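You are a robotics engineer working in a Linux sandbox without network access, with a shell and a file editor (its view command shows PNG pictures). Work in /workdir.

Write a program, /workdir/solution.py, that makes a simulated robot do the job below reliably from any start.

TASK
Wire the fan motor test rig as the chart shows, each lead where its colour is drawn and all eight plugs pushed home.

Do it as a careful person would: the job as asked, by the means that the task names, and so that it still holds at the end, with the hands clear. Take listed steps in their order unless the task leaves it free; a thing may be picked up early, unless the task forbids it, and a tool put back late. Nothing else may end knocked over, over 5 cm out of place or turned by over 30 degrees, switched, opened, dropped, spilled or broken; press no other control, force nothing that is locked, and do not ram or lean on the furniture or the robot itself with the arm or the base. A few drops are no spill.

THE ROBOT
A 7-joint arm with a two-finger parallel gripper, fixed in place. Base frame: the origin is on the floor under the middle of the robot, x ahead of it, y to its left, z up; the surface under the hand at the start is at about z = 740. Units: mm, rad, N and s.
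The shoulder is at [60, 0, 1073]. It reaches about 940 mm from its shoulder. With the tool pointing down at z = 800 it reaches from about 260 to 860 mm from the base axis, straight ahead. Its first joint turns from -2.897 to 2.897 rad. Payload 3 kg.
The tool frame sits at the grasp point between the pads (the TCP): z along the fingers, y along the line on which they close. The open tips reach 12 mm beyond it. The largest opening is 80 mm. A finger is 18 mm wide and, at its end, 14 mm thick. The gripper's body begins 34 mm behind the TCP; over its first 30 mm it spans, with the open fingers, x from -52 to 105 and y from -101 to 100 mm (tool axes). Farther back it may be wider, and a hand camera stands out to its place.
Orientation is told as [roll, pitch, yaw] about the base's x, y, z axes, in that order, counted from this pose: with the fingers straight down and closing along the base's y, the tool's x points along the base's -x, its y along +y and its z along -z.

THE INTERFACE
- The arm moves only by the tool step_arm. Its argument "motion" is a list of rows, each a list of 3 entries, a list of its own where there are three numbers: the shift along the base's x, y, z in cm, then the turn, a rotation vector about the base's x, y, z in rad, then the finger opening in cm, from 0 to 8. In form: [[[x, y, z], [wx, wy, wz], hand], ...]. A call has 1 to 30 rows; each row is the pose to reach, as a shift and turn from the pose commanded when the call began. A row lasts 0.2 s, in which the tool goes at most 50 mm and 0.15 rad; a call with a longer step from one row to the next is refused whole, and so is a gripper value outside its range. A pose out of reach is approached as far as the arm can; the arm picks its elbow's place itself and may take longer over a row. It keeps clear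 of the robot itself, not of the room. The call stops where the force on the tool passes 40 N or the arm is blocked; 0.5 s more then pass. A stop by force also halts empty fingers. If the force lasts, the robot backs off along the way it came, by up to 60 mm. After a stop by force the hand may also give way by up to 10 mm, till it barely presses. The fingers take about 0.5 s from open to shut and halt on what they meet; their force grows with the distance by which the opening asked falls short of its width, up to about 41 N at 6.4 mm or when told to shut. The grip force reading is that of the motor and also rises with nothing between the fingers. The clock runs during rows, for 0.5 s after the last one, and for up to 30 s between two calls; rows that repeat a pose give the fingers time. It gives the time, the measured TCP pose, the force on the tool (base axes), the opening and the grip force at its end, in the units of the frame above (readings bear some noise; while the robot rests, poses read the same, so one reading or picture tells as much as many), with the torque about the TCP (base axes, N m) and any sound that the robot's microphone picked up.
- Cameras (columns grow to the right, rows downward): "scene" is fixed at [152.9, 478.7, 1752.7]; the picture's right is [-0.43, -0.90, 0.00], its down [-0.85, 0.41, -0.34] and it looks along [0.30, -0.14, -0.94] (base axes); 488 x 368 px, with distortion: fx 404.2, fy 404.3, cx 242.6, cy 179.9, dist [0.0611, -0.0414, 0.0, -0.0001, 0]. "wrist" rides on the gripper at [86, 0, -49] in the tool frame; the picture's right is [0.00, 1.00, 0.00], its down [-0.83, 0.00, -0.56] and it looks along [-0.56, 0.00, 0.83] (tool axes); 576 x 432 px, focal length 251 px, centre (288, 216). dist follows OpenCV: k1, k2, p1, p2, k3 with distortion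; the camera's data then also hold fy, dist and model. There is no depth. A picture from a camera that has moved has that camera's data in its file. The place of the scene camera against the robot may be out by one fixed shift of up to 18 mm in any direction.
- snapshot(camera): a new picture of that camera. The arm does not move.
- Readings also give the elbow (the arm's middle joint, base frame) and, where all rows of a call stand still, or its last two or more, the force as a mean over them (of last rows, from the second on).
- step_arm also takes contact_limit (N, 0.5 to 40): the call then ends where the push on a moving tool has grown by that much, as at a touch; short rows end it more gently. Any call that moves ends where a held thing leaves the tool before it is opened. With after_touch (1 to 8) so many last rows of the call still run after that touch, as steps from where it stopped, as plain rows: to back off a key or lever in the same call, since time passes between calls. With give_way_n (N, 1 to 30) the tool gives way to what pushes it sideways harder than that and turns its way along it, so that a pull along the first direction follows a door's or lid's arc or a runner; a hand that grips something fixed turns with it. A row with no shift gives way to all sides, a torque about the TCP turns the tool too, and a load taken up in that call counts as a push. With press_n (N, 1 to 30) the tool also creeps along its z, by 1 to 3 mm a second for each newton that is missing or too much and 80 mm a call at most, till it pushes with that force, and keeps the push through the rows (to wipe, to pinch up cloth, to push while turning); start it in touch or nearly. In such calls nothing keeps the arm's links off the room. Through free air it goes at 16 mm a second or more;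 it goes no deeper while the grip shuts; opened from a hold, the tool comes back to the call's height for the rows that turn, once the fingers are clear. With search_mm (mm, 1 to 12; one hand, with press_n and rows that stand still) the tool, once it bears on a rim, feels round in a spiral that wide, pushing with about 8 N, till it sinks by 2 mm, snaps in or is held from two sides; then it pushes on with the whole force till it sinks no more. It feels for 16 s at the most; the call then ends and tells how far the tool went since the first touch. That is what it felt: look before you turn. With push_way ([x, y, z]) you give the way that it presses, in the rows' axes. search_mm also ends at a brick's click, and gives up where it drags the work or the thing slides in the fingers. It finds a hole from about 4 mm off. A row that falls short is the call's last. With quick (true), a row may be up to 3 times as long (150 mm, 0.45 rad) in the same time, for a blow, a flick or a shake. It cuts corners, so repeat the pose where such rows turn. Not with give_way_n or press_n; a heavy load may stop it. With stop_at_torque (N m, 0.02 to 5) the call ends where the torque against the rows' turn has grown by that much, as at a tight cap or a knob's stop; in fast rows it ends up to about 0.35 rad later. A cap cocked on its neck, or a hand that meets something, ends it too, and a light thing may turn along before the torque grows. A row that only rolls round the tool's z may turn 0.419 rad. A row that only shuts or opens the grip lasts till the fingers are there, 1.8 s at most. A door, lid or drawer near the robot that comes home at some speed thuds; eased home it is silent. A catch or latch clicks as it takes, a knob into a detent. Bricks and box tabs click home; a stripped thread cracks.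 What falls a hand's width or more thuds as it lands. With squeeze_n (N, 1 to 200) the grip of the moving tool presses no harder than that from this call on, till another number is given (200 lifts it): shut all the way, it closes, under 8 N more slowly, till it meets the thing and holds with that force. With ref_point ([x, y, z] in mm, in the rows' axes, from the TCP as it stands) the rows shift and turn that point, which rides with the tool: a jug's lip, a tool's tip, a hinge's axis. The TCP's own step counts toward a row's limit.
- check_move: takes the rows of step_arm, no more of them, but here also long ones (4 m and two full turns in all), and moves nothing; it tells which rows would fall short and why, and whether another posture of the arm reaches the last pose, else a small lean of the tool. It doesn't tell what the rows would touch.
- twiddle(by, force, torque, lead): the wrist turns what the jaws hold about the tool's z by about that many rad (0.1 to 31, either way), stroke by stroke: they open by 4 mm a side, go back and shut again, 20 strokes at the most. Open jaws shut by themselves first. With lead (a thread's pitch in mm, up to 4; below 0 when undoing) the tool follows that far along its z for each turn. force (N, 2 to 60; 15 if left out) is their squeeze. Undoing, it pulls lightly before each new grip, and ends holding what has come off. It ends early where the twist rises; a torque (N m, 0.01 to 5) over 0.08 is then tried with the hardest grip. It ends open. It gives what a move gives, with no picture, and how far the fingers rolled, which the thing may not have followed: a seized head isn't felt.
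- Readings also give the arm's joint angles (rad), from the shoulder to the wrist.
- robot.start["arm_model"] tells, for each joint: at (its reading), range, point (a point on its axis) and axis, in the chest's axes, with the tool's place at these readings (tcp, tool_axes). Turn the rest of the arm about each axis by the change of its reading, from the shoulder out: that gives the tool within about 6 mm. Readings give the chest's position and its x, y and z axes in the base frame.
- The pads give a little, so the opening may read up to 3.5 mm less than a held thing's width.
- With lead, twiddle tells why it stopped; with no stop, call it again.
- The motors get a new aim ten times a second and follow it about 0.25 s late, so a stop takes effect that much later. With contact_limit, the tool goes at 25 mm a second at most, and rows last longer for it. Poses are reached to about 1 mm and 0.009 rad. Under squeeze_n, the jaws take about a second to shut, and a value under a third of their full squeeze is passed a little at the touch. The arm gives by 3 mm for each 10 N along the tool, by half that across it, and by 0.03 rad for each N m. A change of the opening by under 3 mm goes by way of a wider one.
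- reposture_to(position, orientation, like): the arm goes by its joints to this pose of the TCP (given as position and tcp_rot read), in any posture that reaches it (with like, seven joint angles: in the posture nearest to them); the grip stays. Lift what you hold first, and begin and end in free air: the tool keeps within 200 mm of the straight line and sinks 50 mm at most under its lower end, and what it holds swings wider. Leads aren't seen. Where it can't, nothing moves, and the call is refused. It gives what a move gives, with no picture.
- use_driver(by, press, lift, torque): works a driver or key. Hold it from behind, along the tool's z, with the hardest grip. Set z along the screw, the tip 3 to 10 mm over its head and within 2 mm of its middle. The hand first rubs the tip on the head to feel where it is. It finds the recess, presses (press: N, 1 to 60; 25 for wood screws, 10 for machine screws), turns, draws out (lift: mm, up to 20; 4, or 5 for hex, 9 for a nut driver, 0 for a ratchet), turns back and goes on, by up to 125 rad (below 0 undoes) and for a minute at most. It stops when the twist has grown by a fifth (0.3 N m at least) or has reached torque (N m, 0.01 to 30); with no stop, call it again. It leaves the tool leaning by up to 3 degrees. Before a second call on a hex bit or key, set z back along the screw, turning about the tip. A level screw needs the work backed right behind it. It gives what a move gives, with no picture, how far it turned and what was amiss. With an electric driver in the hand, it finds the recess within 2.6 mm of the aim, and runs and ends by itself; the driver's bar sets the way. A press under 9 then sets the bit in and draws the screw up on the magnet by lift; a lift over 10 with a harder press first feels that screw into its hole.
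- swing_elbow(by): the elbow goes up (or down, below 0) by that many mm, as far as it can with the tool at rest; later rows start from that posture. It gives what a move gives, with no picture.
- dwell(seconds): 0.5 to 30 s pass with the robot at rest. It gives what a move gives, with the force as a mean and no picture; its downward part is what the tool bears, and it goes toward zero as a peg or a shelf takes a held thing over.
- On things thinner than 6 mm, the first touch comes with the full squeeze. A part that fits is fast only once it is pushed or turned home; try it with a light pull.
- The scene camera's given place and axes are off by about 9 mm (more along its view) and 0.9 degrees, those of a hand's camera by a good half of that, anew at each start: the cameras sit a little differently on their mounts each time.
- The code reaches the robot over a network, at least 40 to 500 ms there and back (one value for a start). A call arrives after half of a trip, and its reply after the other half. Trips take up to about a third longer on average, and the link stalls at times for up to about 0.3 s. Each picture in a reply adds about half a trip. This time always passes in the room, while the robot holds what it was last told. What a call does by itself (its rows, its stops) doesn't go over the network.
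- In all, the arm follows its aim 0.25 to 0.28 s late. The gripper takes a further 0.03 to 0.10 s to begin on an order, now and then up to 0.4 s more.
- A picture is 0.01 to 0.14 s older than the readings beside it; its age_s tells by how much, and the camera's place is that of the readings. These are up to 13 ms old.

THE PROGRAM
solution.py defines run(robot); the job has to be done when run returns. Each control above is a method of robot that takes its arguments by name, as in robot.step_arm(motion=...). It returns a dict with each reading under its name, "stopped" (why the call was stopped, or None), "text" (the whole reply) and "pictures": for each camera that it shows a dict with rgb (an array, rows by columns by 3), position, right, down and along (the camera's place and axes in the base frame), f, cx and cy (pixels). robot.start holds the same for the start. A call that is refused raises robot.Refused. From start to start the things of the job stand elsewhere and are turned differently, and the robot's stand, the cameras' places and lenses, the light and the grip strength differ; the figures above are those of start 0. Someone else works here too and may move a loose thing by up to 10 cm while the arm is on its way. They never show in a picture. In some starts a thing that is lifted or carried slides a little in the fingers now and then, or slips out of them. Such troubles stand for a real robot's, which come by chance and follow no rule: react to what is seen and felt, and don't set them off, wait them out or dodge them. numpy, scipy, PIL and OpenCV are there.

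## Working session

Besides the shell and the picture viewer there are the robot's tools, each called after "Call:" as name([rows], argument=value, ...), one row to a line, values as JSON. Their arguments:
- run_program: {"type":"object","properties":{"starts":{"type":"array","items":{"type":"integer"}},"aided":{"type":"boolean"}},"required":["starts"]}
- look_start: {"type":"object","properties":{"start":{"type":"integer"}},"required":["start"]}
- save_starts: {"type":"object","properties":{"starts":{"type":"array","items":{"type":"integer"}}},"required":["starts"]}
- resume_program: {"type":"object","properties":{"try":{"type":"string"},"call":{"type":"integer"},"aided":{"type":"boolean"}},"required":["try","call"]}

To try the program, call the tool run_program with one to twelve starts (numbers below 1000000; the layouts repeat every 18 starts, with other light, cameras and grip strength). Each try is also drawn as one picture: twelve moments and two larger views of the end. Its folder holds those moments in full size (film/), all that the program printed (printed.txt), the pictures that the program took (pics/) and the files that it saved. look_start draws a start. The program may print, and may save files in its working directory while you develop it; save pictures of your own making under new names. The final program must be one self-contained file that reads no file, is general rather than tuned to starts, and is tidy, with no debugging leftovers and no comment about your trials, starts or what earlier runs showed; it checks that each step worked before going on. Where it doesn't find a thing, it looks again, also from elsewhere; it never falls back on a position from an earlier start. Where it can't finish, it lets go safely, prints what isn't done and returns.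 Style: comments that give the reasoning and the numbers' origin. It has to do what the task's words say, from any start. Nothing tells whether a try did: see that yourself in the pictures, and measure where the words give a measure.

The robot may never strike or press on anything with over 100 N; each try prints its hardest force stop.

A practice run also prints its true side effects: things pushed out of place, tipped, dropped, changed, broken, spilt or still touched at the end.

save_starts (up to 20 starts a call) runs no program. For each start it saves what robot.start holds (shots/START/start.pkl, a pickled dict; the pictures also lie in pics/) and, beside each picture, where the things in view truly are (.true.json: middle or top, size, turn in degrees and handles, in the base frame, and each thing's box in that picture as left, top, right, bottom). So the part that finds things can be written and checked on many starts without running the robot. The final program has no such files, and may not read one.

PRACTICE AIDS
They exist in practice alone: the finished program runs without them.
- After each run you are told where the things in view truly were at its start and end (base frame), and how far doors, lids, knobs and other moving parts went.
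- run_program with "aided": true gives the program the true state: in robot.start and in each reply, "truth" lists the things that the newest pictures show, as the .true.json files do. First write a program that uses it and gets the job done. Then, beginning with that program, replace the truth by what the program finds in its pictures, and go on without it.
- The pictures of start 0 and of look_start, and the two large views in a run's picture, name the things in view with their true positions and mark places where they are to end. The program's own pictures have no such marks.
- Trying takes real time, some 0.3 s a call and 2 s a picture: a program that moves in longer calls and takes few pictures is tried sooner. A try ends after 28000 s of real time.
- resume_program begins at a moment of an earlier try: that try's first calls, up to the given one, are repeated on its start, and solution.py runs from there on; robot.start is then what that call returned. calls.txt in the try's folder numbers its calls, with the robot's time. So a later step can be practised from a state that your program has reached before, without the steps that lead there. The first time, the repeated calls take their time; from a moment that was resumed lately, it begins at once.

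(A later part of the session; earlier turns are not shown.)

```bash
cd /workdir && cat src/g_room.py; sed -n 1,200p src/h_plan.py
```

```text
def lattice(*axes):
    return np.stack(np.meshgrid(*axes, indexing="ij"), -1).reshape(-1, len(axes))


def finger_points(opening):
    """Points on both fingers, in the tool's frame."""
    xs = np.linspace(-9, 9, 5)
    one = np.vstack([lattice(xs, np.linspace(0, 14, 4), [12, 5, -2, -9]), lattice(xs[::2], [10, 20], [-19]),
                     lattice(xs[::2], [12, 25], [-28])]) + [0, opening / 2, 0]
    return np.vstack([one, one * [1, -1, 1]])


def body_points():
    """Points on the gripper's body, its camera and the wrist, in the tool's frame.

    The spans are the task's; the corners were found by touching the table at a slant."""
    ys, ring = np.linspace(-101, 101, 21), np.linspace(0, 2 * np.pi, 24, endpoint=False)
    section = [(x, -34) for x in np.linspace(-32, 32, 7)]
    section += [(-43, -40), (-53, -46), (-53, -65), (-53, -90), (32, -50), (32, -70), (32, -90)]
    camera = [(70, -48), (80, -42), (93, -46), (100, -52), (105, -59), (114, -70), (112, -88), (70, -75), (50, -90)]
    return np.array([(x, y, z) for x, z in section for y in ys]
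                    + [(x, y, z) for x, z in camera for y in (-17, -6, 6, 17)]
                    + [(60 * np.cos(a), 60 * np.sin(a), z) for a in ring for z in (-110, -140, -180, -230, -290)])


BODY = body_points()
PLUG_POINTS = np.vstack([lattice(np.linspace(-17, 17, 18), np.linspace(-7, 7, 8), [-7, 7]),
                         lattice(np.linspace(-17, 17, 18), [-7, 7], np.linspace(-7, 7, 8)),
                         lattice([-17, 17], np.linspace(-7, 7, 8), np.linspace(-7, 7, 8)),
                         lattice(np.linspace(17, 35, 10), [-1, 1], [-1, 1]),
                         lattice([SLEEVE_X - 2, SLEEVE_X + 2], np.linspace(7, 16, 6), [-2, 2])])


def posed(points, p, R):
    """Points of the tool's frame, at one pose or at many."""
    return points.astype("f4") @ np.swapaxes(R, -1, -2).astype("f4") + p[..., None, :].astype("f4")


class Relief:
    """A map of how high things stand. The hand comes down and goes up straight, so it
    is free wherever all its points are above this map."""

    LOW, SIZE = np.array([-440, -600], "f4"), np.array([420, 620], "f4")

    def __init__(self, points=np.zeros((0, 3)), floor=None):
        self.map = np.zeros(self.SIZE.astype(int), "f4") if floor is None else floor.map.copy()
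        np.maximum.at(self.map, self.cells(points), points[:, 2])
        self.wide = cv2.dilate(self.map, np.ones((7, 7), "u1"))
        self.near = cv2.dilate(self.map, cv2.getStructuringElement(cv2.MORPH_CROSS, (3, 3)))

    def cells(self, points):
        index = np.clip(np.round((points[..., :2] - self.LOW) / CELL), 0, self.SIZE - 1).astype("i2")
        return index[..., 0], index[..., 1]

    def above(self, points, wide=False):
        """How far points are above it, allowing 2 mm to the sides, or 6 if wide."""
        return points[..., 2] - (self.wide if wide else self.near)[self.cells(points)]

    def brushed(self, points):
        """The share of the points that are in or under something."""
        cells = self.cells(points)
        return (ramp(self.map[cells] - points[..., 2], -1.5, 1.5) * (self.map[cells] > 0)).mean(-1)

    def clearance(self, p, R, opening):
        """The room under the fingers and under the rest of the hand."""
        return (self.above(posed(finger_points(opening), p, R)).min(-1),
                self.above(posed(BODY, p, R), wide=True).min(-1))


def fixed_relief():
    """The rig, with a berth round what may not be touched: switch, motor, chart and wall."""
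    points = lattice(*(low + CELL * np.arange(n) for low, n in zip(Relief.LOW, Relief.SIZE)), [0.0])
    x, y = points[:, 0], points[:, 1]
    points[:, 2] = np.max([ground(points),
                           85 * (np.hypot(x - 70, y - 233) < 22),
                           100 * (np.hypot(x - 69, y + 76) < 34), 122 * (np.hypot(x - 69, y + 76) < 9),
                           # The chart leans back from just behind the boxes, wherever it stands.
                           np.clip(2.5 * (x - 100), 0, 330) * (np.abs(y) < 340),
                           1000 * ((y < TABLE_Y[0] + 2) | (x > TABLE_X[1] - 5))], 0)
    return Relief(points)


FIXED = fixed_relief()


class Scene:
    """What has been seen of the leads."""

    def __init__(self):
        self.clouds = {colour: np.zeros((0, 3)) for colour in COLOURS}
        self.loose, self.seated = [], {}
        self.pinched = Counter()           # how often a plug has stood proud in each socket

    def update(self, views, low, high):
        """Replace what is known between two corners with what these views show there."""
        def within(points, rim=0):
            return ((points[..., :2] >= np.add(low[:2], rim)) & (points[..., :2] < np.add(high[:2], -rim))).all(-1)

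        for colour, points in carve(views, low, high).items():
            self.clouds[colour] = np.vstack([self.clouds[colour][~within(self.clouds[colour])], points])
            for plug in self.seated.values():
                points = points[~plug.holds(points, 8.0)]
            # A plug that the border cuts is better known from before.
            found = [plug for plug in find_plugs(colour, points, views) if within(plug.centre, 12)]
            found += [plug for plug in self.plugs(colour) if not within(plug.centre, 12)
                      and not any(np.linalg.norm(plug.centre - other.centre) < 15 for other in found)]
            left = 2 - sum(plug.colour == colour for plug in self.seated.values())
            self.loose = [plug for plug in self.loose if plug.colour != colour] + found[:left]

    def unseen(self, views, y_low, y_high):
        """The sockets between these limits in which the views don't show the plug that should be there."""
        def votes(plug):
            near = [view for view in views if abs(view.t[1] - plug.centre[1]) < 200]
            return votes_for(near, plug.colour, plug.at(np.linspace(-11, 9, 6)[None], 0, 0)).mean() if near else 1

        return [socket for socket, plug in self.seated.items() if y_low < plug.centre[1] < y_high and votes(plug) < -0.25]

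    def forget(self, plug):
        self.loose = [other for other in self.loose if other is not plug]
        self.seated = {socket: other for socket, other in self.seated.items() if other is not plug}

    def home(self, *sockets):
        return all(socket in self.seated and not self.seated[socket].proud for socket in sockets)

    def plugs(self, colour):
        return [plug for plug in self.loose if plug.colour == colour]

    def all_plugs(self):
        return [*self.loose, *self.seated.values()]

    def covered(self, socket, but=None):
        """Whether a cable lies where a plug in this socket would come down on it."""
        off = np.vstack([points for colour, points in self.clouds.items() if colour != but]) - MARKS[socket]
        return ((np.hypot(off[:, 0], off[:, 1]) < HALF[1] + 2) & (off[:, 2] > 0) & (off[:, 2] < 25)).sum() > 4

    def taken(self, socket, but=None):
        """Whether a plug that isn't home stands in this socket or lies on it."""
        return any(plug.holds(MARKS[socket] + 10 * UP, 7.0) for plug in self.loose if plug is not but)

    def buried(self, colour, beads):
        """Whether another loose lead lies across this one at any of these beads."""
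        done = [plug.colour for plug in self.seated.values()]
        others = [points for name, points in self.clouds.items() if name != colour and done.count(name) < 2]
        return (Relief(np.vstack([np.zeros((0, 3)), *others])).above(beads) < -3).sum() > 1

    def firm(self, but=None):
        """The relief of the rig and of the plugs that have been made out well."""
        plugs = [plug for plug in self.all_plugs() if plug is not but and plug.known]
        return Relief(np.vstack([np.zeros((0, 3))] + [plug.at(*PLUG_POINTS.T) for plug in plugs]), FIXED)

    def soft(self, colours=COLOURS):
        """The relief of the cables, without the excess that carving leaves round plugs."""
        points = np.vstack([self.clouds[colour] for colour in colours])
        for plug in self.all_plugs():
            if plug.known:
                points = points[~plug.holds(points, 3.0) & ~plug.holds(points - 7 * UP, 1.0)]
        return Relief(points)
PLUG_OPENING, CABLE_OPENING = 28.0, 16.0   # some 6 mm of play on either side
SOCKETS = MARKS[:len(SOCKET_Y)]
BERTH_X = -170.0                           # a finger's span from the rail, and well short of the table's edge
BERTHS = lattice([BERTH_X, BERTH_X - 22], np.arange(-340, 341, 20), [HALF[2]])
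HEADINGS = np.radians(np.arange(0, 360, 15))
PIN = np.array([1.0, 0.0, 0.0])
PIN_DOWN = np.array([[0.0, 1.0, 0.0], [0.0, 0.0, -1.0], [-1.0, 0.0, 0.0]])


def make_hold(down, slant, place, lift):
    """The tool's pose in the frame of a plug that it holds by two sides.

    The fingers point to the face "down", at the angle "slant" to the pin (above 0 with the
    camera on the pin's side). The TCP is "place" along the plug and "lift" off its axis."""
    x, z = np.sin(slant) * PIN - np.cos(slant) * down, np.cos(slant) * PIN + np.sin(slant) * down
    return place * PIN - lift * down * np.copysign(1, slant), np.column_stack([x, np.cross(z, x), z])


def slant_of(hold):
    return np.arctan2(hold[1][0, 0], hold[1][0, 2])


def make_holds():
    """All holds worth trying, as arrays of place, axes, cost and kind (face and slant)."""
    pad, holds = lattice(np.arange(-8.5, 9), [0], np.arange(-8.5, 12)), []
    kinds = product(range(4), np.radians([0, 15, 30, 45, 55, 90, 135, 160, -15, -30, -45, -60, -68, -76, -100, -145, -160]))
    for (kind, (face, slant)), place, lift in product(enumerate(kinds), (-14, -12, -10, -8.5, -5, -2, 2, 6),
                                                      (0, 3, 5, 6.2, 7.5, 8.8, 10.2)):
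        p, R = make_hold(turn(face * np.pi / 2 * PIN)[:, 2], slant, place, lift)
        covered = posed(pad, p, R)
        area = (np.abs(covered) < HALF).all(1).sum()
        to_sleeve = np.hypot(covered[:, 0] - SLEEVE_X, covered[:, 2]).min() if face % 2 == 0 else np.inf
        # The gripper's body begins 34 mm behind the TCP; the pin has to stay clear of it.
        behind = (p - (HALF[0] + PIN_LENGTH) * PIN) @ R[:, 2]
        if area >= 90 and to_sleeve > 5.5 and behind < 31 and (place < 0 or abs(slant) > 2):
            holds.append((p, R, ramp(area, 220, 60) + 0.2 * ramp(to_sleeve, 8, 5), kind))
    return [np.array(column) for column in zip(*holds)]


HOLD_P, HOLD_R, HOLD_COST, HOLD_KIND = make_holds()
# Beyond these slants, the hand's body or its camera meets the rig before the plug is home.
SLANTS_TO_INSERT = np.radians([-77, 56])


def carried(centres, frames, hold):
    """The tool's poses that put a plug, held thus, at these poses."""
    return centres + (frames @ hold[0][..., None])[..., 0], frames @ hold[1]


def cheapest(steps):
    return min((step for step in steps if step and step.cost < np.inf), key=lambda step: step.cost, default=None)


def charged(step, charge, **more):
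    return step and SimpleNamespace(**{**vars(step), "cost": step.cost + charge, **more})


def shuts_in(step, end):
    """Whether a step would lay its lead over the end of another that is still behind the rail."""
    if step.kind != "connect" or step.plug.stands or step.colour == end.colour or end.at[0] < RAIL_X[0]:
        return False
    span = sorted([SOCKET_Y[step.socket], step.end.other[1]])
    return span[0] - 50 < end.at[1] < span[1] + 50


class Planner:
    """Rates grasps and places in the scene as last seen. A cost of 1 is a fair risk."""

    def __init__(self, arm, scene, wiring, failures, detours):
        self.arm, self.scene, self.wiring, self.failures, self.detours = arm, scene, wiring, failures, detours
        self.firm, self.soft = scene.firm(), scene.soft()
        self.prospects = cache(self.prospects)

    def free_sockets(self, end):
        """The sockets of an end's lead that no other plug is in."""
        return [socket for socket in self.wiring[end.colour] if self.scene.seated.get(socket, end.plug) is end.plug]

    def anchored(self, end):
        """Whether the lead's other plug is in its socket."""
        return len(self.free_sockets(end)) == 1

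    def heading(self, p, R):
        return self.arm.angles(p, R)[0]

    def pose_cost(self, p, R, opening, firm):
        """Infinite where the hand would hit something or can't reach."""
        fingers, body = firm.clearance(p, R, opening)
        strain = np.maximum(self.arm.strain(p, R), self.arm.strain(p + 60 * UP, R))
        pressed = -self.soft.above(posed(BODY, p, R)).min(-1)
        tight = firm.above(posed(finger_points(opening), p, R), wide=True).min(-1) < -2
        cost = strain + 0.5 * ramp(body, 15, 4) + 0.5 * ramp(pressed, 0, 30) + 0.6 * tight
        return np.where((fingers > 0.8) & (body > 4) & (strain < 1), cost, np.inf)

    def failed_here(self, p, R):
        """A charge for each earlier failure with much the same pose."""
        return sum(ramp(np.linalg.norm(p - q, axis=-1), 40, 10) * (0.3 + ramp((R * S).sum((-1, -2)), 2.6, 2.95))
                   for q, S in self.failures)

    # ----- steps that take hold of a plug

    def grasp_cost(self, p, R, firm):
        """For poses that take a plug or let it go. A forearm that is turned over makes for long ways."""
        return (self.pose_cost(p, R, PLUG_OPENING, firm) + self.failed_here(p, R)
                + 1.5 * ramp(np.abs(self.arm.forearm_roll(p, R)), 0.8, 1.8))

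    def grasps(self, plug, firm):
        """The best grasp of each kind. A plug that is rolled may end up held by two edges."""
        level = (np.arctan2(plug.R[2, 2], plug.R[2, 1]) + np.pi / 4) % (np.pi / 2) - np.pi / 4
        rolls = [-0.42, -0.21, 0, 0.21, 0.42] if abs(plug.axis[2]) > 0.7 else np.unique([0, level / 2, level])
        hold, roll = lattice(np.arange(len(HOLD_P)), rolls).T
        hold = hold.astype(int)
        p, R = carried(plug.centre, plug.R @ turn(np.outer(roll, PIN)), (HOLD_P[hold], HOLD_R[hold]))
        fit = (R[:, 2, 2] < -0.6) & (np.abs(R[:, 2, 1]) < 0.35)
        fit[fit] = firm.above(posed(finger_points(PLUG_OPENING)[::4], p[fit], R[fit])).min(-1) > 0
        if not fit.any():
            return []
        p, R, hold, roll = p[fit], R[fit], hold[fit], roll[fit]
        cables = sum(self.soft.brushed(posed(finger_points(opening), p, R)) for opening in (0, PLUG_OPENING))
        cost = (HOLD_COST[hold] + 0.7 * ramp(np.abs(roll), 0, 0.5) + 4 * cables + self.grasp_cost(p, R, firm)
                + 0.5 * ramp(plug.quality, 0.55, 0.45))
        order = np.argsort(cost)
        return [SimpleNamespace(cost=cost[k], colour=plug.colour, plug=plug, at=plug.centre,
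                                p=p[k], R=R[k], hold=(HOLD_P[hold[k]], HOLD_R[hold[k]]))
                for k in order[np.unique(HOLD_KIND[hold[order]], return_index=True)[1]] if cost[k] < np.inf]

    def seats(self, hold, socket, firm, heading):
        """Poses of the tool with the plug home in this socket, the best first."""
        frames = yawed(np.radians(np.arange(0, 360, 6))) @ PIN_DOWN
        p, R = carried(SOCKETS[socket] + HALF[0] * UP, frames, hold)
        # The cable should leave towards the front, not across a socket that is still free, and
        # be twisted little. A leaning hand has most room if it comes straight from the front.
        ways, care = frames[:, :, 1], 4 if self.scene.pinched[socket] else 1
        cost = (self.pose_cost(p, R, PLUG_OPENING, firm) + np.hypot(R[:, 0, 2], R[:, 1, 2]) - R[:, 0, 2]
                + care * (0.6 * (1 + ways[:, 0]) + 0.3 * np.abs(self.heading(p, R) - heading)))
        for other in set(range(len(SOCKETS))) - {socket, *self.scene.seated}:
            apart = SOCKETS[other] - SOCKETS[socket]
            cost += (np.linalg.norm(apart) < 60) * ramp(ways @ unit(apart) + 0.5 * ways[:, 0], 0.3, 1.0)
        return [SimpleNamespace(cost=cost[k], p=p[k], R=R[k], frame=frames[k])
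                for k in np.argsort(cost) if cost[k] < np.inf]

    def stretches(self, step):
        """Poses of the tool from which to draw the lead of an upright plug taut, the best first.

        The pin leans towards the other plug, so that a loop slips off it. On the way back, the
        sleeve has to turn to the front by way of that plug's side, or it winds a new loop."""
        anchor, firm, stretches = step.end.other, self.scene.firm(but=step.plug), []
        side = np.sign(SOCKET_Y[step.socket] - anchor[1])
        for aside in np.radians(np.arange(-15, 61, 15)):
            outwards = yawed(np.pi - side * aside)
            centres = anchor + np.outer([0.65 * LEAD_LENGTH, LEAD_LENGTH + 30], outwards @ unit([1, 0, 0.4]))
            p, R = carried(centres, np.array([outwards @ yawed(np.pi) @ turn([0, -0.45, 0]) @ PIN_DOWN] * 2), step.hold)
            cost, heading = self.pose_cost(p, R, PLUG_OPENING, firm).max() - 0.5 * aside, self.heading(p[0], R[0])
            for seat in self.seats(step.hold, step.socket, firm, heading)[:1] if cost < np.inf else []:
                wrong_way = side * (self.heading(seat.p, seat.R) - heading) > 0
                stretches.append(SimpleNamespace(cost=cost + seat.cost + 3 * wrong_way, p=p[0], R=R[0]))
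        return sorted(stretches, key=lambda stretch: stretch.cost)

    def twist(self, plug):
        """A grasp from above of a plug that is in, and the hand's axes once it has turned the plug's
        cable towards the front. None if it points there, or if no free socket is near enough to be covered."""
        needed = np.arctan2(plug.R[1, 1], -plug.R[0, 1])
        if abs(needed) < 0.6 or all(abs(y - plug.centre[1]) > 170 or k in self.scene.seated for k, y in enumerate(SOCKET_Y)):
            return None
        p, firm, strokes = plug.centre + 14 * UP, self.scene.firm(but=plug), []
        for quarter in range(4):
            R = tool_axes(quarter * np.pi / 2 - needed * np.linspace(1, 0, 10))
            cost = self.pose_cost(np.tile(p, (len(R), 1)), R, PLUG_OPENING, firm)
            # The motor's shaft may cut a stroke short. The fingers are best clear of the sleeve.
            last = len(list(takewhile(np.isfinite, cost))) - 1
            if last > 1:
                strokes.append(SimpleNamespace(cost=cost[:last + 1].max() - 0.4 * last + 0.3 * (quarter % 2),
                                               colour=plug.colour, p=p, R=R[0], turned=R[last]))
        return cheapest(strokes)

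    def socket_for(self, end):
        """The socket for an end: of two, the one it is in, the one on its side, or the one that isn't covered."""
        def cost(socket):
            # A taut lead would drag its other plug over the rail.
            return (2 * ramp(np.linalg.norm(end.other - SOCKETS[socket]), 0.75 * LEAD_LENGTH, LEAD_LENGTH)
                    + 0.5 * ((end.at[1] > end.other[1]) != (socket == min(self.wiring[end.colour])))
                    + self.scene.covered(socket, but=end.colour) + 5 * self.scene.taken(socket, but=end.plug)
                    - 10 * (socket in self.scene.seated))
        return min(self.free_sockets(end), key=cost)

    def plug_steps(self, end):
        """What can be done by each grasp of an end's plug."""
        plug, socket, steps = end.plug, self.socket_for(end), []
        firm = self.scene.firm(but=plug)
        charge = (ramp(plug.sure, 0.7, 0.2) + self.scene.covered(socket, but=plug.colour)
                  + 1.5 * plug.proud * (self.scene.pinched[socket] - 1))
        free = not self.scene.taken(socket, but=plug)
        for grasp in self.grasps(plug, firm):
            slant = slant_of(grasp.hold)
            # A plug that stands pin up is best laid down once its lead can be drawn taut.
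            upturned = ramp(abs(slant), 1.8, 2.8) * (0.4 if self.anchored(end) else 2)
            steps.append(charged(grasp, self.detour(end) - 0.7 + upturned, kind="lay_out", end=end))
            if free and SLANTS_TO_INSERT[0] < slant < SLANTS_TO_INSERT[1]:
                steps += [charged(grasp, charge + 0.4 * seat.cost + 0.25 * abs(slant), kind="connect", end=end, socket=socket)
                          for seat in self.seats(grasp.hold, socket, firm, self.heading(grasp.p, grasp.R))[:1]]
        return steps
```

```bash
cd /workdir && sed -n 200,400p src/h_plan.py
```

```text
        return steps

    def detour(self, end):
        """The charge for a step that only brings a plug into the open; it grows while that doesn't help."""
        return 3.2 + 0.5 * self.detours[end.colour]

    def spot_cost(self, spots, end):
        """How fit places on the open table are for the plug at this end."""
        cost = np.abs(spots[:, 1] - 0.7 * SOCKET_Y[self.socket_for(end)] - 0.3 * end.at[1]) / 250
        for plug in self.scene.loose:
            if plug is not end.plug:
                cost += 2 * ramp(np.linalg.norm(spots - plug.centre, axis=1), 110, 45)
        for name, points in self.scene.clouds.items():
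            if name != end.colour and len(points):
                cost += 1.3 * ramp(cKDTree(points[:, :2]).query(spots[:, :2])[0], 45, 12)
        # A slack lead coils up over its plug; a taut one drags its other end, or pulls at a socket.
        stretch = np.linalg.norm(spots - end.other, axis=1) / LEAD_LENGTH
        return cost + ramp(stretch, 0.6, 0.25) + ramp(stretch, 0.7, 0.9) * (10 if self.anchored(end) else 1)

    def prospects(self, socket, quarter):
        """The likely cost of connecting a plug that lies on one of its four sides, by berth and heading."""
        centres = np.repeat(BERTHS, len(HEADINGS), 0)
        frames = np.tile(yawed(HEADINGS) @ turn(quarter * np.pi / 2 * PIN), (len(BERTHS), 1, 1))
        cost = np.full(len(centres), 5.0)
        for slant in np.radians([-76, -68, 45, 55]):
            hold = make_hold(-np.sign(slant) * frames[0, 2], slant, -12, 8.8)
            p, R = carried(centres, frames, hold)
            for seat in self.seats(hold, socket, self.firm, np.pi * (slant < 0))[:1]:
                cost = np.minimum(cost, self.grasp_cost(p + UP, R, self.firm) + 0.4 * seat.cost + 0.25 * abs(slant))
        # Once the plug is let go, its cable turns it by up to some 30 degrees.
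        return ndimage.uniform_filter1d(cost.reshape(len(BERTHS), -1), 5, mode="wrap")

    def berths(self, step):
        """Poses of the tool that lay the held plug on the open table, where it is easy to take."""
        end, pitches = step.end, np.radians([-30, -15, 0, 25, 45, 65])
        # A plug that is let go with its pin up may stay standing on its tail.
        rises = -np.cos(slant_of(step.hold) + pitches)
        pitches = pitches[np.argsort(np.abs(rises + 0.15))[:3]]
        # One that is laid on its sleeve stays propped up by it, so the hand then leans sideways.
        rolls = [-0.8, 0.8] if step.hold[1][1, 2] > 0.3 else [0]
        berth, heading, pitch, roll = lattice(np.arange(len(BERTHS)), HEADINGS[::len(rolls)], pitches, rolls).T
        berth, R = berth.astype(int), yawed(heading) @ turn(np.outer(roll, [1, 0, 0])) @ tool_axes(0, pitch)
        frames, spots = R @ step.hold[1].T, BERTHS[berth]
        p = carried(spots * [1, 1, 0] - np.outer((frames[:, 2] @ PLUG_POINTS.T).min(1), UP), frames, step.hold)[0]
        fingers, body = FIXED.clearance(p, R, PLUG_OPENING)
        drop = np.maximum(np.maximum(3 - fingers, 8 - body), 0)
        p, pins = p + np.outer(drop, UP), frames[:, :, 0]
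        quarter = np.round(np.arctan2(frames[:, 2, 1], frames[:, 2, 2]) / (np.pi / 2)).astype(int) % 4
        way = np.round(np.arctan2(pins[:, 1], pins[:, 0]) / HEADINGS[1]).astype(int) % len(HEADINGS)
        socket = self.socket_for(end)
        cost = np.select([quarter == k for k in np.unique(quarter)], [self.prospects(socket, k)[berth, way] for k in np.unique(quarter)])
        # The cable turns the plug least if it leaves towards its other end, and isn't under it.
        near = end.cable.beads[(end.along > 35) & (end.along < 90)]
        stem = unit((near.mean(0) - end.plug.centre) @ end.plug.R) if len(near) else np.array([0, 1, 0])
        # A lead keeps its bends, and they bring the plug back to the same attitude. Drawn taut, it loses them.
        taut = self.anchored(end) and (end.plug.axis[2] > 0.5 or self.detours[end.colour] > 3)
        if taut:
            stem, far = 2 * unit([1, 0.5, 0]), end.other + LEAD_LENGTH * unit(spots - end.other)
            cost += 3 * ramp(np.abs(far[:, 1]), 330, 400) + 3 * ramp(far[:, 0], -320, -400)
        cost += 0.5 * (1 - (frames @ stem * unit(end.other - spots)).sum(1)) + 2 * ramp(frames[:, 2, 1], -0.3, -0.8)
        cost += (self.spot_cost(BERTHS, end)[berth] + 1.5 * np.abs(pins[:, 2] + 0.15) + 3 * ramp(pins[:, 2], 0.2, 0.7)
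                 + 0.25 * np.abs(self.heading(p, R) - self.heading(step.p, step.R)) + 0.4 * np.abs(pitch)
                 + np.where(drop < 32 + 60 * np.abs(roll), drop / 25, np.inf) + self.grasp_cost(p + 2 * UP, R, self.firm))
        return [SimpleNamespace(cost=cost[k], p=p[k], R=R[k], taut=taut) for k in np.argsort(cost)[:12] if cost[k] < np.inf]

    # ----- steps that take hold of a cable

    def loose_ends(self, colour):
        """Each end of a lead that isn't home: where it is last seen, how much cable may be hidden
        beyond that, where the other end is, and its plug if that has been made out."""
        plugs = [plug for plug in self.scene.all_plugs() if plug.colour == colour and plug.known]
        cable = Cable(self.scene.clouds[colour], plugs)
        if not plugs and not len(cable.beads):
            return []
        outlets = [plug.outlet for plug in plugs] or [cable.one_end()]
        along, (point, way), length = cable.trace(*outlets)
        if len(plugs) == 2:
            length += np.linalg.norm(point - outlets[1][0])
            hidden = 0
        else:
            outlets.append((point, -way))
            hidden = np.clip((LEAD_LENGTH - length) * (1 if plugs else 0.6), 15, 170)
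        ends = []
        for k, plug in enumerate((plugs + [None, None])[:2]):
            end = SimpleNamespace(colour=colour, cable=cable, plug=plug, at=outlets[k][0], other=outlets[1 - k][0],
                                  hidden=0 if plug else hidden, length=length, along=np.abs(along - k * length))
            if plug.proud or plug in self.scene.loose if plug else length or self.anchored(end):
                ends.append(end)
        return ends

    def fetch(self, end, near=None):
        """The best way to lift an end out by its cable and lay it on the open table."""
        cable, hang = end.cable, end.along + end.hidden
        # If the other plug is in, only a grip in this half of the lead can lift the end clear.
        usable = (hang > 22) & (hang < (0.47 if self.anchored(end) else 0.8) * LEAD_LENGTH) & (cable.girth < 6)
        # A cable that is carved thick isn't placed well enough, but a closer look may change that.
        if near is not None:
            usable &= (np.linalg.norm(cable.beads - near, axis=1) < 45) & (cable.girth < 3.2)
        if not usable.any():
            return None
        bead, turned, pitch = lattice(np.flatnonzero(usable), np.radians([-25, 0, 25, 155, 180, 205]),
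                                      np.radians([0, 25])).T
        bead = bead.astype(int)
        at, way, hang = cable.beads[bead], cable.ways[bead], hang[bead]
        at[:, 2] = np.maximum(at[:, 2], ground(at) + 2)
        R = tool_axes(np.arctan2(way[:, 1], way[:, 0]) + turned, pitch)
        # The cable should lie 10 mm above the fingertips, as far as what is under them allows.
        p = at - 2 * R[:, :, 2]
        fingers, body = self.firm.clearance(p, R, CABLE_OPENING)
        rise = np.maximum(np.maximum(0.9 - fingers, 4.1 - body), 0)
        p = p + rise[:, None] * UP
        strangers = self.scene.soft([colour for colour in COLOURS if colour != end.colour])
        cost = (0.8 * ramp(rise, 5, 9) + np.where(rise > 10.5, np.inf, 0) + np.abs(hang - 60) / 120
                + np.abs(np.sin(turned)) + 0.7 * pitch + ramp(cable.girth[bead], 2.2, 3.2) + way[:, 2] ** 2
                + 2 * cable.crowded(end.along)[bead] + 8 * strangers.brushed(posed(finger_points(0), p, R))
                + 3 * self.soft.brushed(posed(finger_points(CABLE_OPENING + 2), p, R))
                + self.pose_cost(p, R, CABLE_OPENING, self.firm) + self.failed_here(p, R))
        k = np.argmin(cost)
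        step = SimpleNamespace(cost=cost[k], kind="fetch", colour=end.colour, end=end, at=at[k], p=p[k], R=R[k],
                               hang=hang[k], tether=LEAD_LENGTH + 100)
        if self.anchored(end):
            # The rest of the lead keeps the hand near its socket; bends use up some of it.
            step.tether = max(0.85 * (end.length - end.along[bead[k]]), np.linalg.norm(step.at - end.other), 110)
        return self.with_landing(step)

    def pull_out(self, end):
        """The last resort for an end that is out of reach: unplug the lead, and lift all of it by that plug."""
        socket, plug = next(item for item in self.scene.seated.items() if item[1].colour == end.colour)
        grasp = cheapest(g for g in self.grasps(plug, self.scene.firm(but=plug)) if abs(slant_of(g.hold)) < 0.3)
        return grasp and self.with_landing(charged(grasp, self.detour(end) + 3, kind="pull_out", end=end, socket=socket,
                                                   hang=LEAD_LENGTH, tether=2 * LEAD_LENGTH))

    def with_landing(self, step):
        """Add the spot where the hanging plug is to touch the table, and where the hand then comes to rest."""
        end = step.end
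        # The first 70 mm of cable are stiff enough to keep the plug off to one side. What is
        # longer dangles, so the hand then comes down on a slant, towards the other end.
        aside = ((end.plug.centre if end.plug else end.at) - step.at) * [1, 1, 0] * ramp(step.hang, 170, 70)
        aside *= min(1, 55 / (np.linalg.norm(aside) + 1))
        x, y, side = lattice([BERTH_X], np.arange(-340, 341, 20), [-1, 1]).T
        spots = np.column_stack([x, y, np.zeros(len(x))])
        rests = spots - aside + np.outer(side, [0, max(step.hang - 70, 0), 0])
        cost = self.spot_cost(spots, end) + 0.6 * (side * (end.other[1] - y) < 0) + 5 * ramp(np.abs(rests[:, 1]), 330, 370)
        step.spot, step.rest = spots[np.argmin(cost)] - aside, rests[np.argmin(cost)]
        return step

    # ----- choosing

    def reseat(self, end, steps):
        """The best of these steps for a plug that stands proud. It mostly stands on a loop of its
        own cable, which only a pull against the other plug takes out; so that goes in first."""
        if not self.anchored(end):
            return charged(cheapest(steps), 10)
        return cheapest(charged(step, 0.5 * min([5] + [stretch.cost for stretch in self.stretches(step)]))
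                        if step.kind == "connect" else step for step in steps[:12])

    def step_for(self, end, near=None):
        """The best step for one loose end."""
        steps = sorted(self.plug_steps(end) if end.plug else [], key=lambda step: step.cost)
        step = cheapest(steps)
        if end.plug and end.plug.proud:
            return self.reseat(end, steps)
        if not step or step.cost > self.detour(end):
            # Fetching doesn't turn a plug, so it is of little use to one that is in the open already.
            in_the_open = ramp(end.plug.centre[0], -120, -140) * ramp(end.plug.centre[0], -240, -220) if step else 0
            step = cheapest([step, charged(self.fetch(end, near), self.detour(end) + 1.2 * in_the_open)])
        if self.anchored(end) and near is None and (not step or step.cost > self.detour(end) + 3):
            step = cheapest([step, self.pull_out(end)])
        if step and step.kind == "lay_out" and near is not None:
            # The grasp decides how the plug can be laid down.
            step = cheapest(charged(grasp, 0.7 * berth.cost) for grasp in [s for s in steps if s.kind == "lay_out"][:6]
                            for berth in self.berths(grasp)[:1])
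        # The lead on top goes first, or it would be dragged along. A plug that stands on its pin
        # falls as soon as a lead near it is moved, and one at the table's edge may go over.
        standing = step and step.kind == "connect" and end.plug.stands
        return charged(step, 1.0 * self.scene.buried(end.colour, end.cable.beads[end.along < 280])
                       - 1.0 * bool(standing) - 1.0 * ramp(end.at[0], -225, -265))

    def choose(self, like=None):
        """The next step; or, after a closer look, the best one for the same end."""
        if like:
            ends = sorted(self.loose_ends(like.colour), key=lambda end: np.linalg.norm(end.at - like.end.at))
            return self.step_for(ends[0], like.at) if ends else None
        ends = [end for colour, pair in self.wiring.items() if not self.scene.home(*pair) for end in self.loose_ends(colour)]
        steps = [step for step in map(self.step_for, ends) if step]
        return cheapest(charged(step, 4 * any(shuts_in(step, end) for end in ends)) for step in steps)
```

```bash
cd /workdir && sed -n 1,310p src/i_job.py
```

```text
CRUISE = 150.0                             # the TCP's height for crossing plugs, switch and motor
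PARK = np.array([-230.0, 60.0, 280.0])     # high over the middle of the open table
# Where the camera stands for a survey: place, heading and pitch in degrees. One row looks at the
# boxes' tops, one from the front, and one from behind, down into the gap between rail and boxes.
TOP_ROW = [((-190, y, 290), 0, -12) for y in (240, 80, -80, -230)]
FRONT_ROW = [((-250, -300, 250), -15, 10)] + [((-240, y, 250), 0, 10) for y in (-150, 0, 150, 300)] + [((-190, 380, 250), 0, 0)]
BACK_ROW = [((-45, y, 240), 165 + y / 12, 22) for y in (360, 210, 70, -70, -200, -320)]
# The pads give, so a plug reads 13 mm by its sides and up to 19 by its edges, a cable about 2.
PLUG_WIDTHS, CABLE_WIDTHS = (11.5, 20.0), (0.7, 6.0)
FINGERTIP = 12.3                           # beyond the TCP, measured by touching the table
TABLE_LOW, TABLE_HIGH = np.array([-300.0, -470.0, 2.0]), np.array([150.0, 470.0, 124.0])


class Stuck(Exception):
    """The job can't be carried on."""


def raised(p, height):
    return np.array([p[0], p[1], max(p[2], height)])


def camera_pose(place, heading, pitch):
    R = tool_axes(np.radians(heading), np.radians(pitch))
    return place - R @ CAMERA_AT, R


class Job:
    def __init__(self, robot):
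        self.robot, self.arm, self.scene = robot, Arm(robot), Scene()
        self.wiring, self.views, self.heights, self.plain = {}, {}, {}, False
        self.failures, self.detours = [], Counter()

    def planner(self):
        return Planner(self.arm, self.scene, self.wiring, self.failures, self.detours)

    # ----- getting about

    def unrolling(self, p, R):
        """From a pose with the forearm turned over, the way to an upright hand over the open table."""
        arm = self.arm
        if abs(arm.forearm_roll(p, R)) < 1.6:
            return []
        at, half = np.array([-120, np.clip(p[1], -170, 330), CRUISE + 25]), arm.half_rolled(p, R)
        return [(at, half), (at, arm.upright(at, half, at))]

    def route(self, p, R):
        """The shortest of a few ways to a pose that keeps clear of the wall, the chart and the rig."""
        arm = self.arm

        def room(poses):
            points, axes = (np.array(column) for column in zip(*poses))
            return np.minimum(*FIXED.clearance(points, axes, arm.opening)).min()

        def inward(q):
            return np.array([min(q[0], -150), np.clip(q[1], -260, 330), max(q[2], CRUISE + 30)])

        leaving, arriving = self.unrolling(arm.p, arm.R), [(p, R)] + self.unrolling(p, R)
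        first, last = ([(arm.p, arm.R)] + leaving)[-1], arriving[-1]
        a, b = inward(first[0]), inward(last[0])
        ways = ([], [(a, first[1])], [(b, last[1])], [(a, first[1]), (b, last[1])],
                [(a, arm.upright(*first, a)), (b, arm.upright(*last, b))])
        need = min(20, room([first, last]) - 1)
        way = next((way for way in ways if room(arm.steps(way + [last], 15, 0.1, first)) > need), ways[-1])
        return leaving + way + arriving[::-1]

    def travel(self, p, R, **options):
        """Bring the empty hand to a pose, by way of the cruising height."""
        arm = self.arm
        for _ in range(2):
            self.rise()
            if arm.go(*self.route(raised(p, CRUISE), R), (p, R), **options):
                return True
            self.unwind()
        return False

    def rise(self):
        arm = self.arm
        if arm.p[2] < CRUISE - 25:
            arm.go((raised(arm.p, CRUISE - 15), arm.R))

    def clear_away(self):
        """Lift the empty hand off the rig, and undo what the last step did to the arm's posture."""
        self.rise()
        self.arm.go(*self.unrolling(self.arm.p, self.arm.R))
        if self.arm.wound:
            self.unwind()

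    def unwind(self):
        """Give the arm a fresh posture, away from the rig."""
        arm = self.arm
        self.rise()
        arm.go(*self.route(PARK, arm.upright(arm.p, arm.R, PARK)))
        arm.unwind(PARK)

    # ----- looking

    def pictures(self, poses):
        """Pictures from these poses of the wide open hand, which is freed of any lead that they show on it."""
        self.arm.opening, views = 80.0, []
        for p, R in poses:
            if self.travel(p, R, rest=2):
                view = self.arm.picture()
                if caught_side(view, self.plain):
                    self.shed(caught_side(view, self.plain))
                else:
                    views.append(view)
        return views

    def spot(self):
        """Spot the rig in the first pictures, or else in new ones with the hand lifted and turned."""
        arm, pictures = self.arm, self.robot.start["pictures"]
        for heading in (0.8, -0.8, 1.6, None):
            score, rig = max((spot_rig(View(picture)) for picture in pictures.values()), key=lambda found: found[0])
            if score > 0.25:
                return rig
            if heading is None:
                raise Stuck("the rig was not found")
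            arm.go((raised(arm.p, TABLE_Z + 400), tool_axes(heading)), rest=2)
            pictures = {name: self.robot.snapshot(camera=name)["pictures"][name] for name in ("scene", "wrist")}

    def locate(self):
        """Find the rig, then calibrate the hand's camera on it during a first survey."""
        arm = self.arm
        arm.use(self.spot())
        for y in (0, 80, -80):
            above = self.pictures([camera_pose((-250, y, 380), 0, 10)])
            for view in above:
                headings = arm.rig.pose[3] + np.radians(np.arange(-6, 6.1, 0.5))
                arm.use(match_rig(view.place(arm.mount, Rig(0, 0, 0, 0)), arm.rig.t, 60, headings, 2.0)[1])
            self.visit(TOP_ROW + FRONT_ROW)
            aside = self.pictures([camera_pose((-110, 150, 240), 90, 10)])
            self.visit(BACK_ROW)
            rig, mount, agree = calibrate([*above, *aside, *self.views.values()], arm.rig, arm.mount)
            # These views show some 100 marks; a fit to the wrong place agrees with a handful.
            if agree > 50:
                arm.mount, self.plain = mount, plain_faces(list(self.views.values()))
                arm.use(rig)
                return self.scene.update([read_colours(view, 80.0) for view in self.views.values()], TABLE_LOW, TABLE_HIGH)
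        raise Stuck("the rig's sockets were not made out")

    def read_wiring(self):
        """Read the chart from high enough for the fingers to be out of the way."""
        for (x, z, pitch), y in product([(-200, 430, -20), (-150, 390, -28)], (40, 140, -60)):
            for view in self.pictures([camera_pose((x, y, z), 0, pitch)]):
                self.wiring = read_chart(view) or {}
                if self.wiring:
                    return
        raise Stuck("the chart could not be read")

    def visit(self, stations):
        for station in stations:
            self.views.pop(station, None)
            for view in self.pictures([camera_pose(*station)]):
                self.views[station] = view

    def survey(self, y_low=-470, y_high=470):
        """Look over the table again between these limits."""
        stations = [s for s in TOP_ROW + FRONT_ROW + BACK_ROW if y_low - 130 < s[0][1] < y_high + 130]
        if self.arm.angles(self.arm.p, self.arm.R)[0] > np.pi / 2:
            stations.reverse()
        self.visit(stations)
        views = [read_colours(self.views[station], 80.0) for station in stations if station in self.views]
        low, high = TABLE_LOW.copy(), TABLE_HIGH.copy()
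        low[1], high[1] = max(y_low, low[1]), min(y_high, high[1])
        # Black on black is hard to see, so a finger decides whether a plug has come out.
        if not all([self.press_home(socket) for socket in self.scene.unseen(views, low[1], high[1])]):
            return self.survey()
        self.scene.update(views, low, high)

    def look_closely(self, point):
        """Look at one place from three more sides, the hand standing as near above it as there is room."""
        arm, poses = self.arm, []
        shifts = lattice(np.arange(-120, 1, 15), np.arange(-60, 121, 15), [0])
        for heading in (-60, 15, 95):
            R = np.repeat([tool_axes(np.radians(heading), np.radians(8))], len(shifts), 0)
            p = raised(point + 90 * UP, CRUISE - 10) + shifts + 15 * R[0, :, 0] * [-1, -1, 0]
            cost = (np.linalg.norm(shifts, axis=1) + 1000 * (np.minimum(*FIXED.clearance(p, R, 80.0)) < 15)
                    + 1000 * (arm.strain(p, R) > 0.7))
            if cost.min() < 1000:
                poses.append((p[np.argmin(cost)], R[0]))
        if arm.angles(arm.p, arm.R)[0] > 1.0:
            poses.reverse()
        views = [read_colours(view, 80.0) for view in self.pictures(poses)]
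        views += [view for view in self.views.values() if abs(view.t[1] - point[1]) < 170]
        centre = np.round(point / CELL) * CELL
        self.scene.update(views, np.maximum(centre - [70, 70, 1000], TABLE_LOW),
                          np.minimum(centre + [70, 70, 1000], TABLE_HIGH))

    def sees(self, colour, points):
        """Whether a new picture shows this colour at these points."""
        view = read_colours(self.arm.picture(), self.arm.width)
        # Gloss and shadow hide much of a black lead, so some of the points have to do.
        votes = sample(cv2.dilate(view.votes, np.ones((9, 9), "u1")), view.project(points[None]))[0]
        seen = in_sight(view, points)
        return (votes[seen, COLOURS.index(colour)] > -0.2).sum() >= 0.25 * seen.sum()

    def check_hold(self, step):
        """Whether the plug still shows between the fingers. If it has slid across the camera's
        line of sight, which is all that one picture can tell, the hold is set right."""
        arm = self.arm
        arm.go(rest=2)
        if not PLUG_WIDTHS[0] < arm.width < PLUG_WIDTHS[1]:
            return False
        view = read_colours(arm.picture(), arm.width)
        view.hand[:], view.floor[:] = False, 0
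        R = arm.R @ step.hold[1].T
        centre = arm.p - R @ step.hold[0]
        across = unit(np.cross(arm.R[:, 1], centre - view.t))
        belief = np.diag([10.0] * 3 + [100.0] * 3)
        belief[:3, :3] -= 9.94 * np.outer(across, across)
        # Gloss can fake an edge, so a pose farther off has to fit clearly better.
        plug = max((fit_plug(Plug(step.colour, centre + slid * across, R), [view], belief) for slid in (0, -6, 6)),
                   key=lambda fit: fit.quality - 0.025 * np.linalg.norm(fit.centre - centre))
        if plug.quality > 0.5 and np.linalg.norm(plug.centre - centre) > 2.5:
            centre = plug.centre
            step.hold = ((arm.p - centre) @ R, step.hold[1])
        body = centre + lattice(np.linspace(-12, 10, 5), [-4.5, 4.5], [-4.5, 4.5]) @ R.T
        return COLOURS[np.argmax(sample(view.tint, view.project(body)).mean(0))] == step.colour

    # ----- taking hold and letting go

    def take(self, step, opening, marks):
        """Come down on a grasp, if the marks still show the lead there, and shut the fingers."""
        arm = self.arm
        arm.opening = opening
        if not self.travel(raised(step.p + 45 * UP, CRUISE), step.R):
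            return False
        if not arm.can([(step.p, step.R)]):
            self.unwind()
            if not (self.travel(raised(step.p + 45 * UP, CRUISE), step.R) and arm.can([(step.p, step.R)])):
                return False
        if not (arm.go((step.p + 45 * UP, step.R), step=20, rest=2) and self.sees(step.colour, marks)):
            return False
        if arm.go((step.p + 6 * UP, step.R), contact_limit=6):
            arm.go((step.p, step.R), step=1.5, rest=1, contact_limit=4)
        # A cable under a fingertip stops it 4 mm early, which may still do.
        if np.linalg.norm(arm.p - step.p) > 5:
            self.release(opening)
            return False
        arm.grip(0.0)
        return True

    def carry(self, *poses, limit=8):
        """Move with a lead in the hand. A snag ends the move, and the hand goes back till the pull is gone."""
        arm = self.arm
        way = [(arm.p, arm.R)] + arm.steps(poses, 10, 0.1)
        if arm.go(*poses, step=20, contact_limit=limit):
            return True
        passed = np.argmin([np.linalg.norm(p - arm.p) + 50 * np.linalg.norm(R - arm.R) for p, R in way])
        arm.go(way[max(passed - 2, 0)], step=10)
        return False

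    def carry_to(self, places, way_to):
        """Carry the held plug to the first of these places that the arm can get to."""
        arm = self.arm
        if not self.carry((raised(arm.p, CRUISE - 25), arm.R)):
            return None
        for place in places[:12]:
            way, last = way_to(place)
            if arm.can(way + last):
                return place if self.carry(*way) else None
        return None

    def way_out(self):
        """Poses that take the hand up from a grasp. One that leans far draws back first,
        or a finger would lift the cable that lies across it."""
        arm = self.arm
        back = arm.p - 70 * ramp(-arm.R[2, 2], 0.7, 0.55) * arm.R[:, 2]
        if min(self.scene.firm().clearance(back, arm.R, arm.opening)) < 0:
            back = arm.p
        return arm.steps([(back, arm.R), (raised(back + 30 * UP, CRUISE - 15), arm.R)], 12, 1)

    def step_aside(self, side):
        """Move the finger on this side out from under the cable that hangs on it."""
        arm, firm = self.arm, self.scene.firm()
        line = arm.p + np.outer(np.linspace(0, 35, 4), side * arm.R[:, 1])
        line[:, 2] += max(3 - min(min(firm.clearance(p, arm.R, arm.opening)) for p in line), 0)
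        if line[0, 2] < 2 * CRUISE:
            arm.go((line[0], arm.R), (line[-1], arm.R), contact_limit=5)

    def release(self, opening):
        """Let go and leave. A cable that springs up between the fingers would hang on a pad's
        upper edge, so they open wide as soon as there is room, and a picture checks that they are free."""
        arm, firm = self.arm, self.scene.firm()
        arm.grip(opening)
        for p, R in [(arm.p, arm.R), *self.way_out()]:
            if min(min(firm.clearance(p, R, wide)) for wide in (50, 80)) > 8:
                break
        if np.linalg.norm(p - arm.p) > 1 and not self.carry((p, R), limit=3):
            arm.go((p, R), contact_limit=8)
        arm.grip(80.0)
        for _ in range(3):
            low = arm.p
            free = arm.go(*self.way_out(), rest=1, contact_limit=3)
            pull = np.sign(arm.force @ arm.R[:, 1])
            side = caught_side(arm.picture(), self.plain)
            if free and not side:
                return
            arm.go((low, arm.R), contact_limit=5)
            self.step_aside(side or pull)

    def shed(self, side):
        """Lay a lead that hangs on a finger on the open table, and get out from under it."""
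        arm = self.arm
        over = np.array([BERTH_X - 20, np.clip(arm.p[1], -300, 300), CRUISE])
        R = arm.upright(arm.p, arm.R, over)
        self.carry(*self.route(over, R), limit=4)
        self.lower()
        self.step_aside(side)
        self.release(80.0)
```

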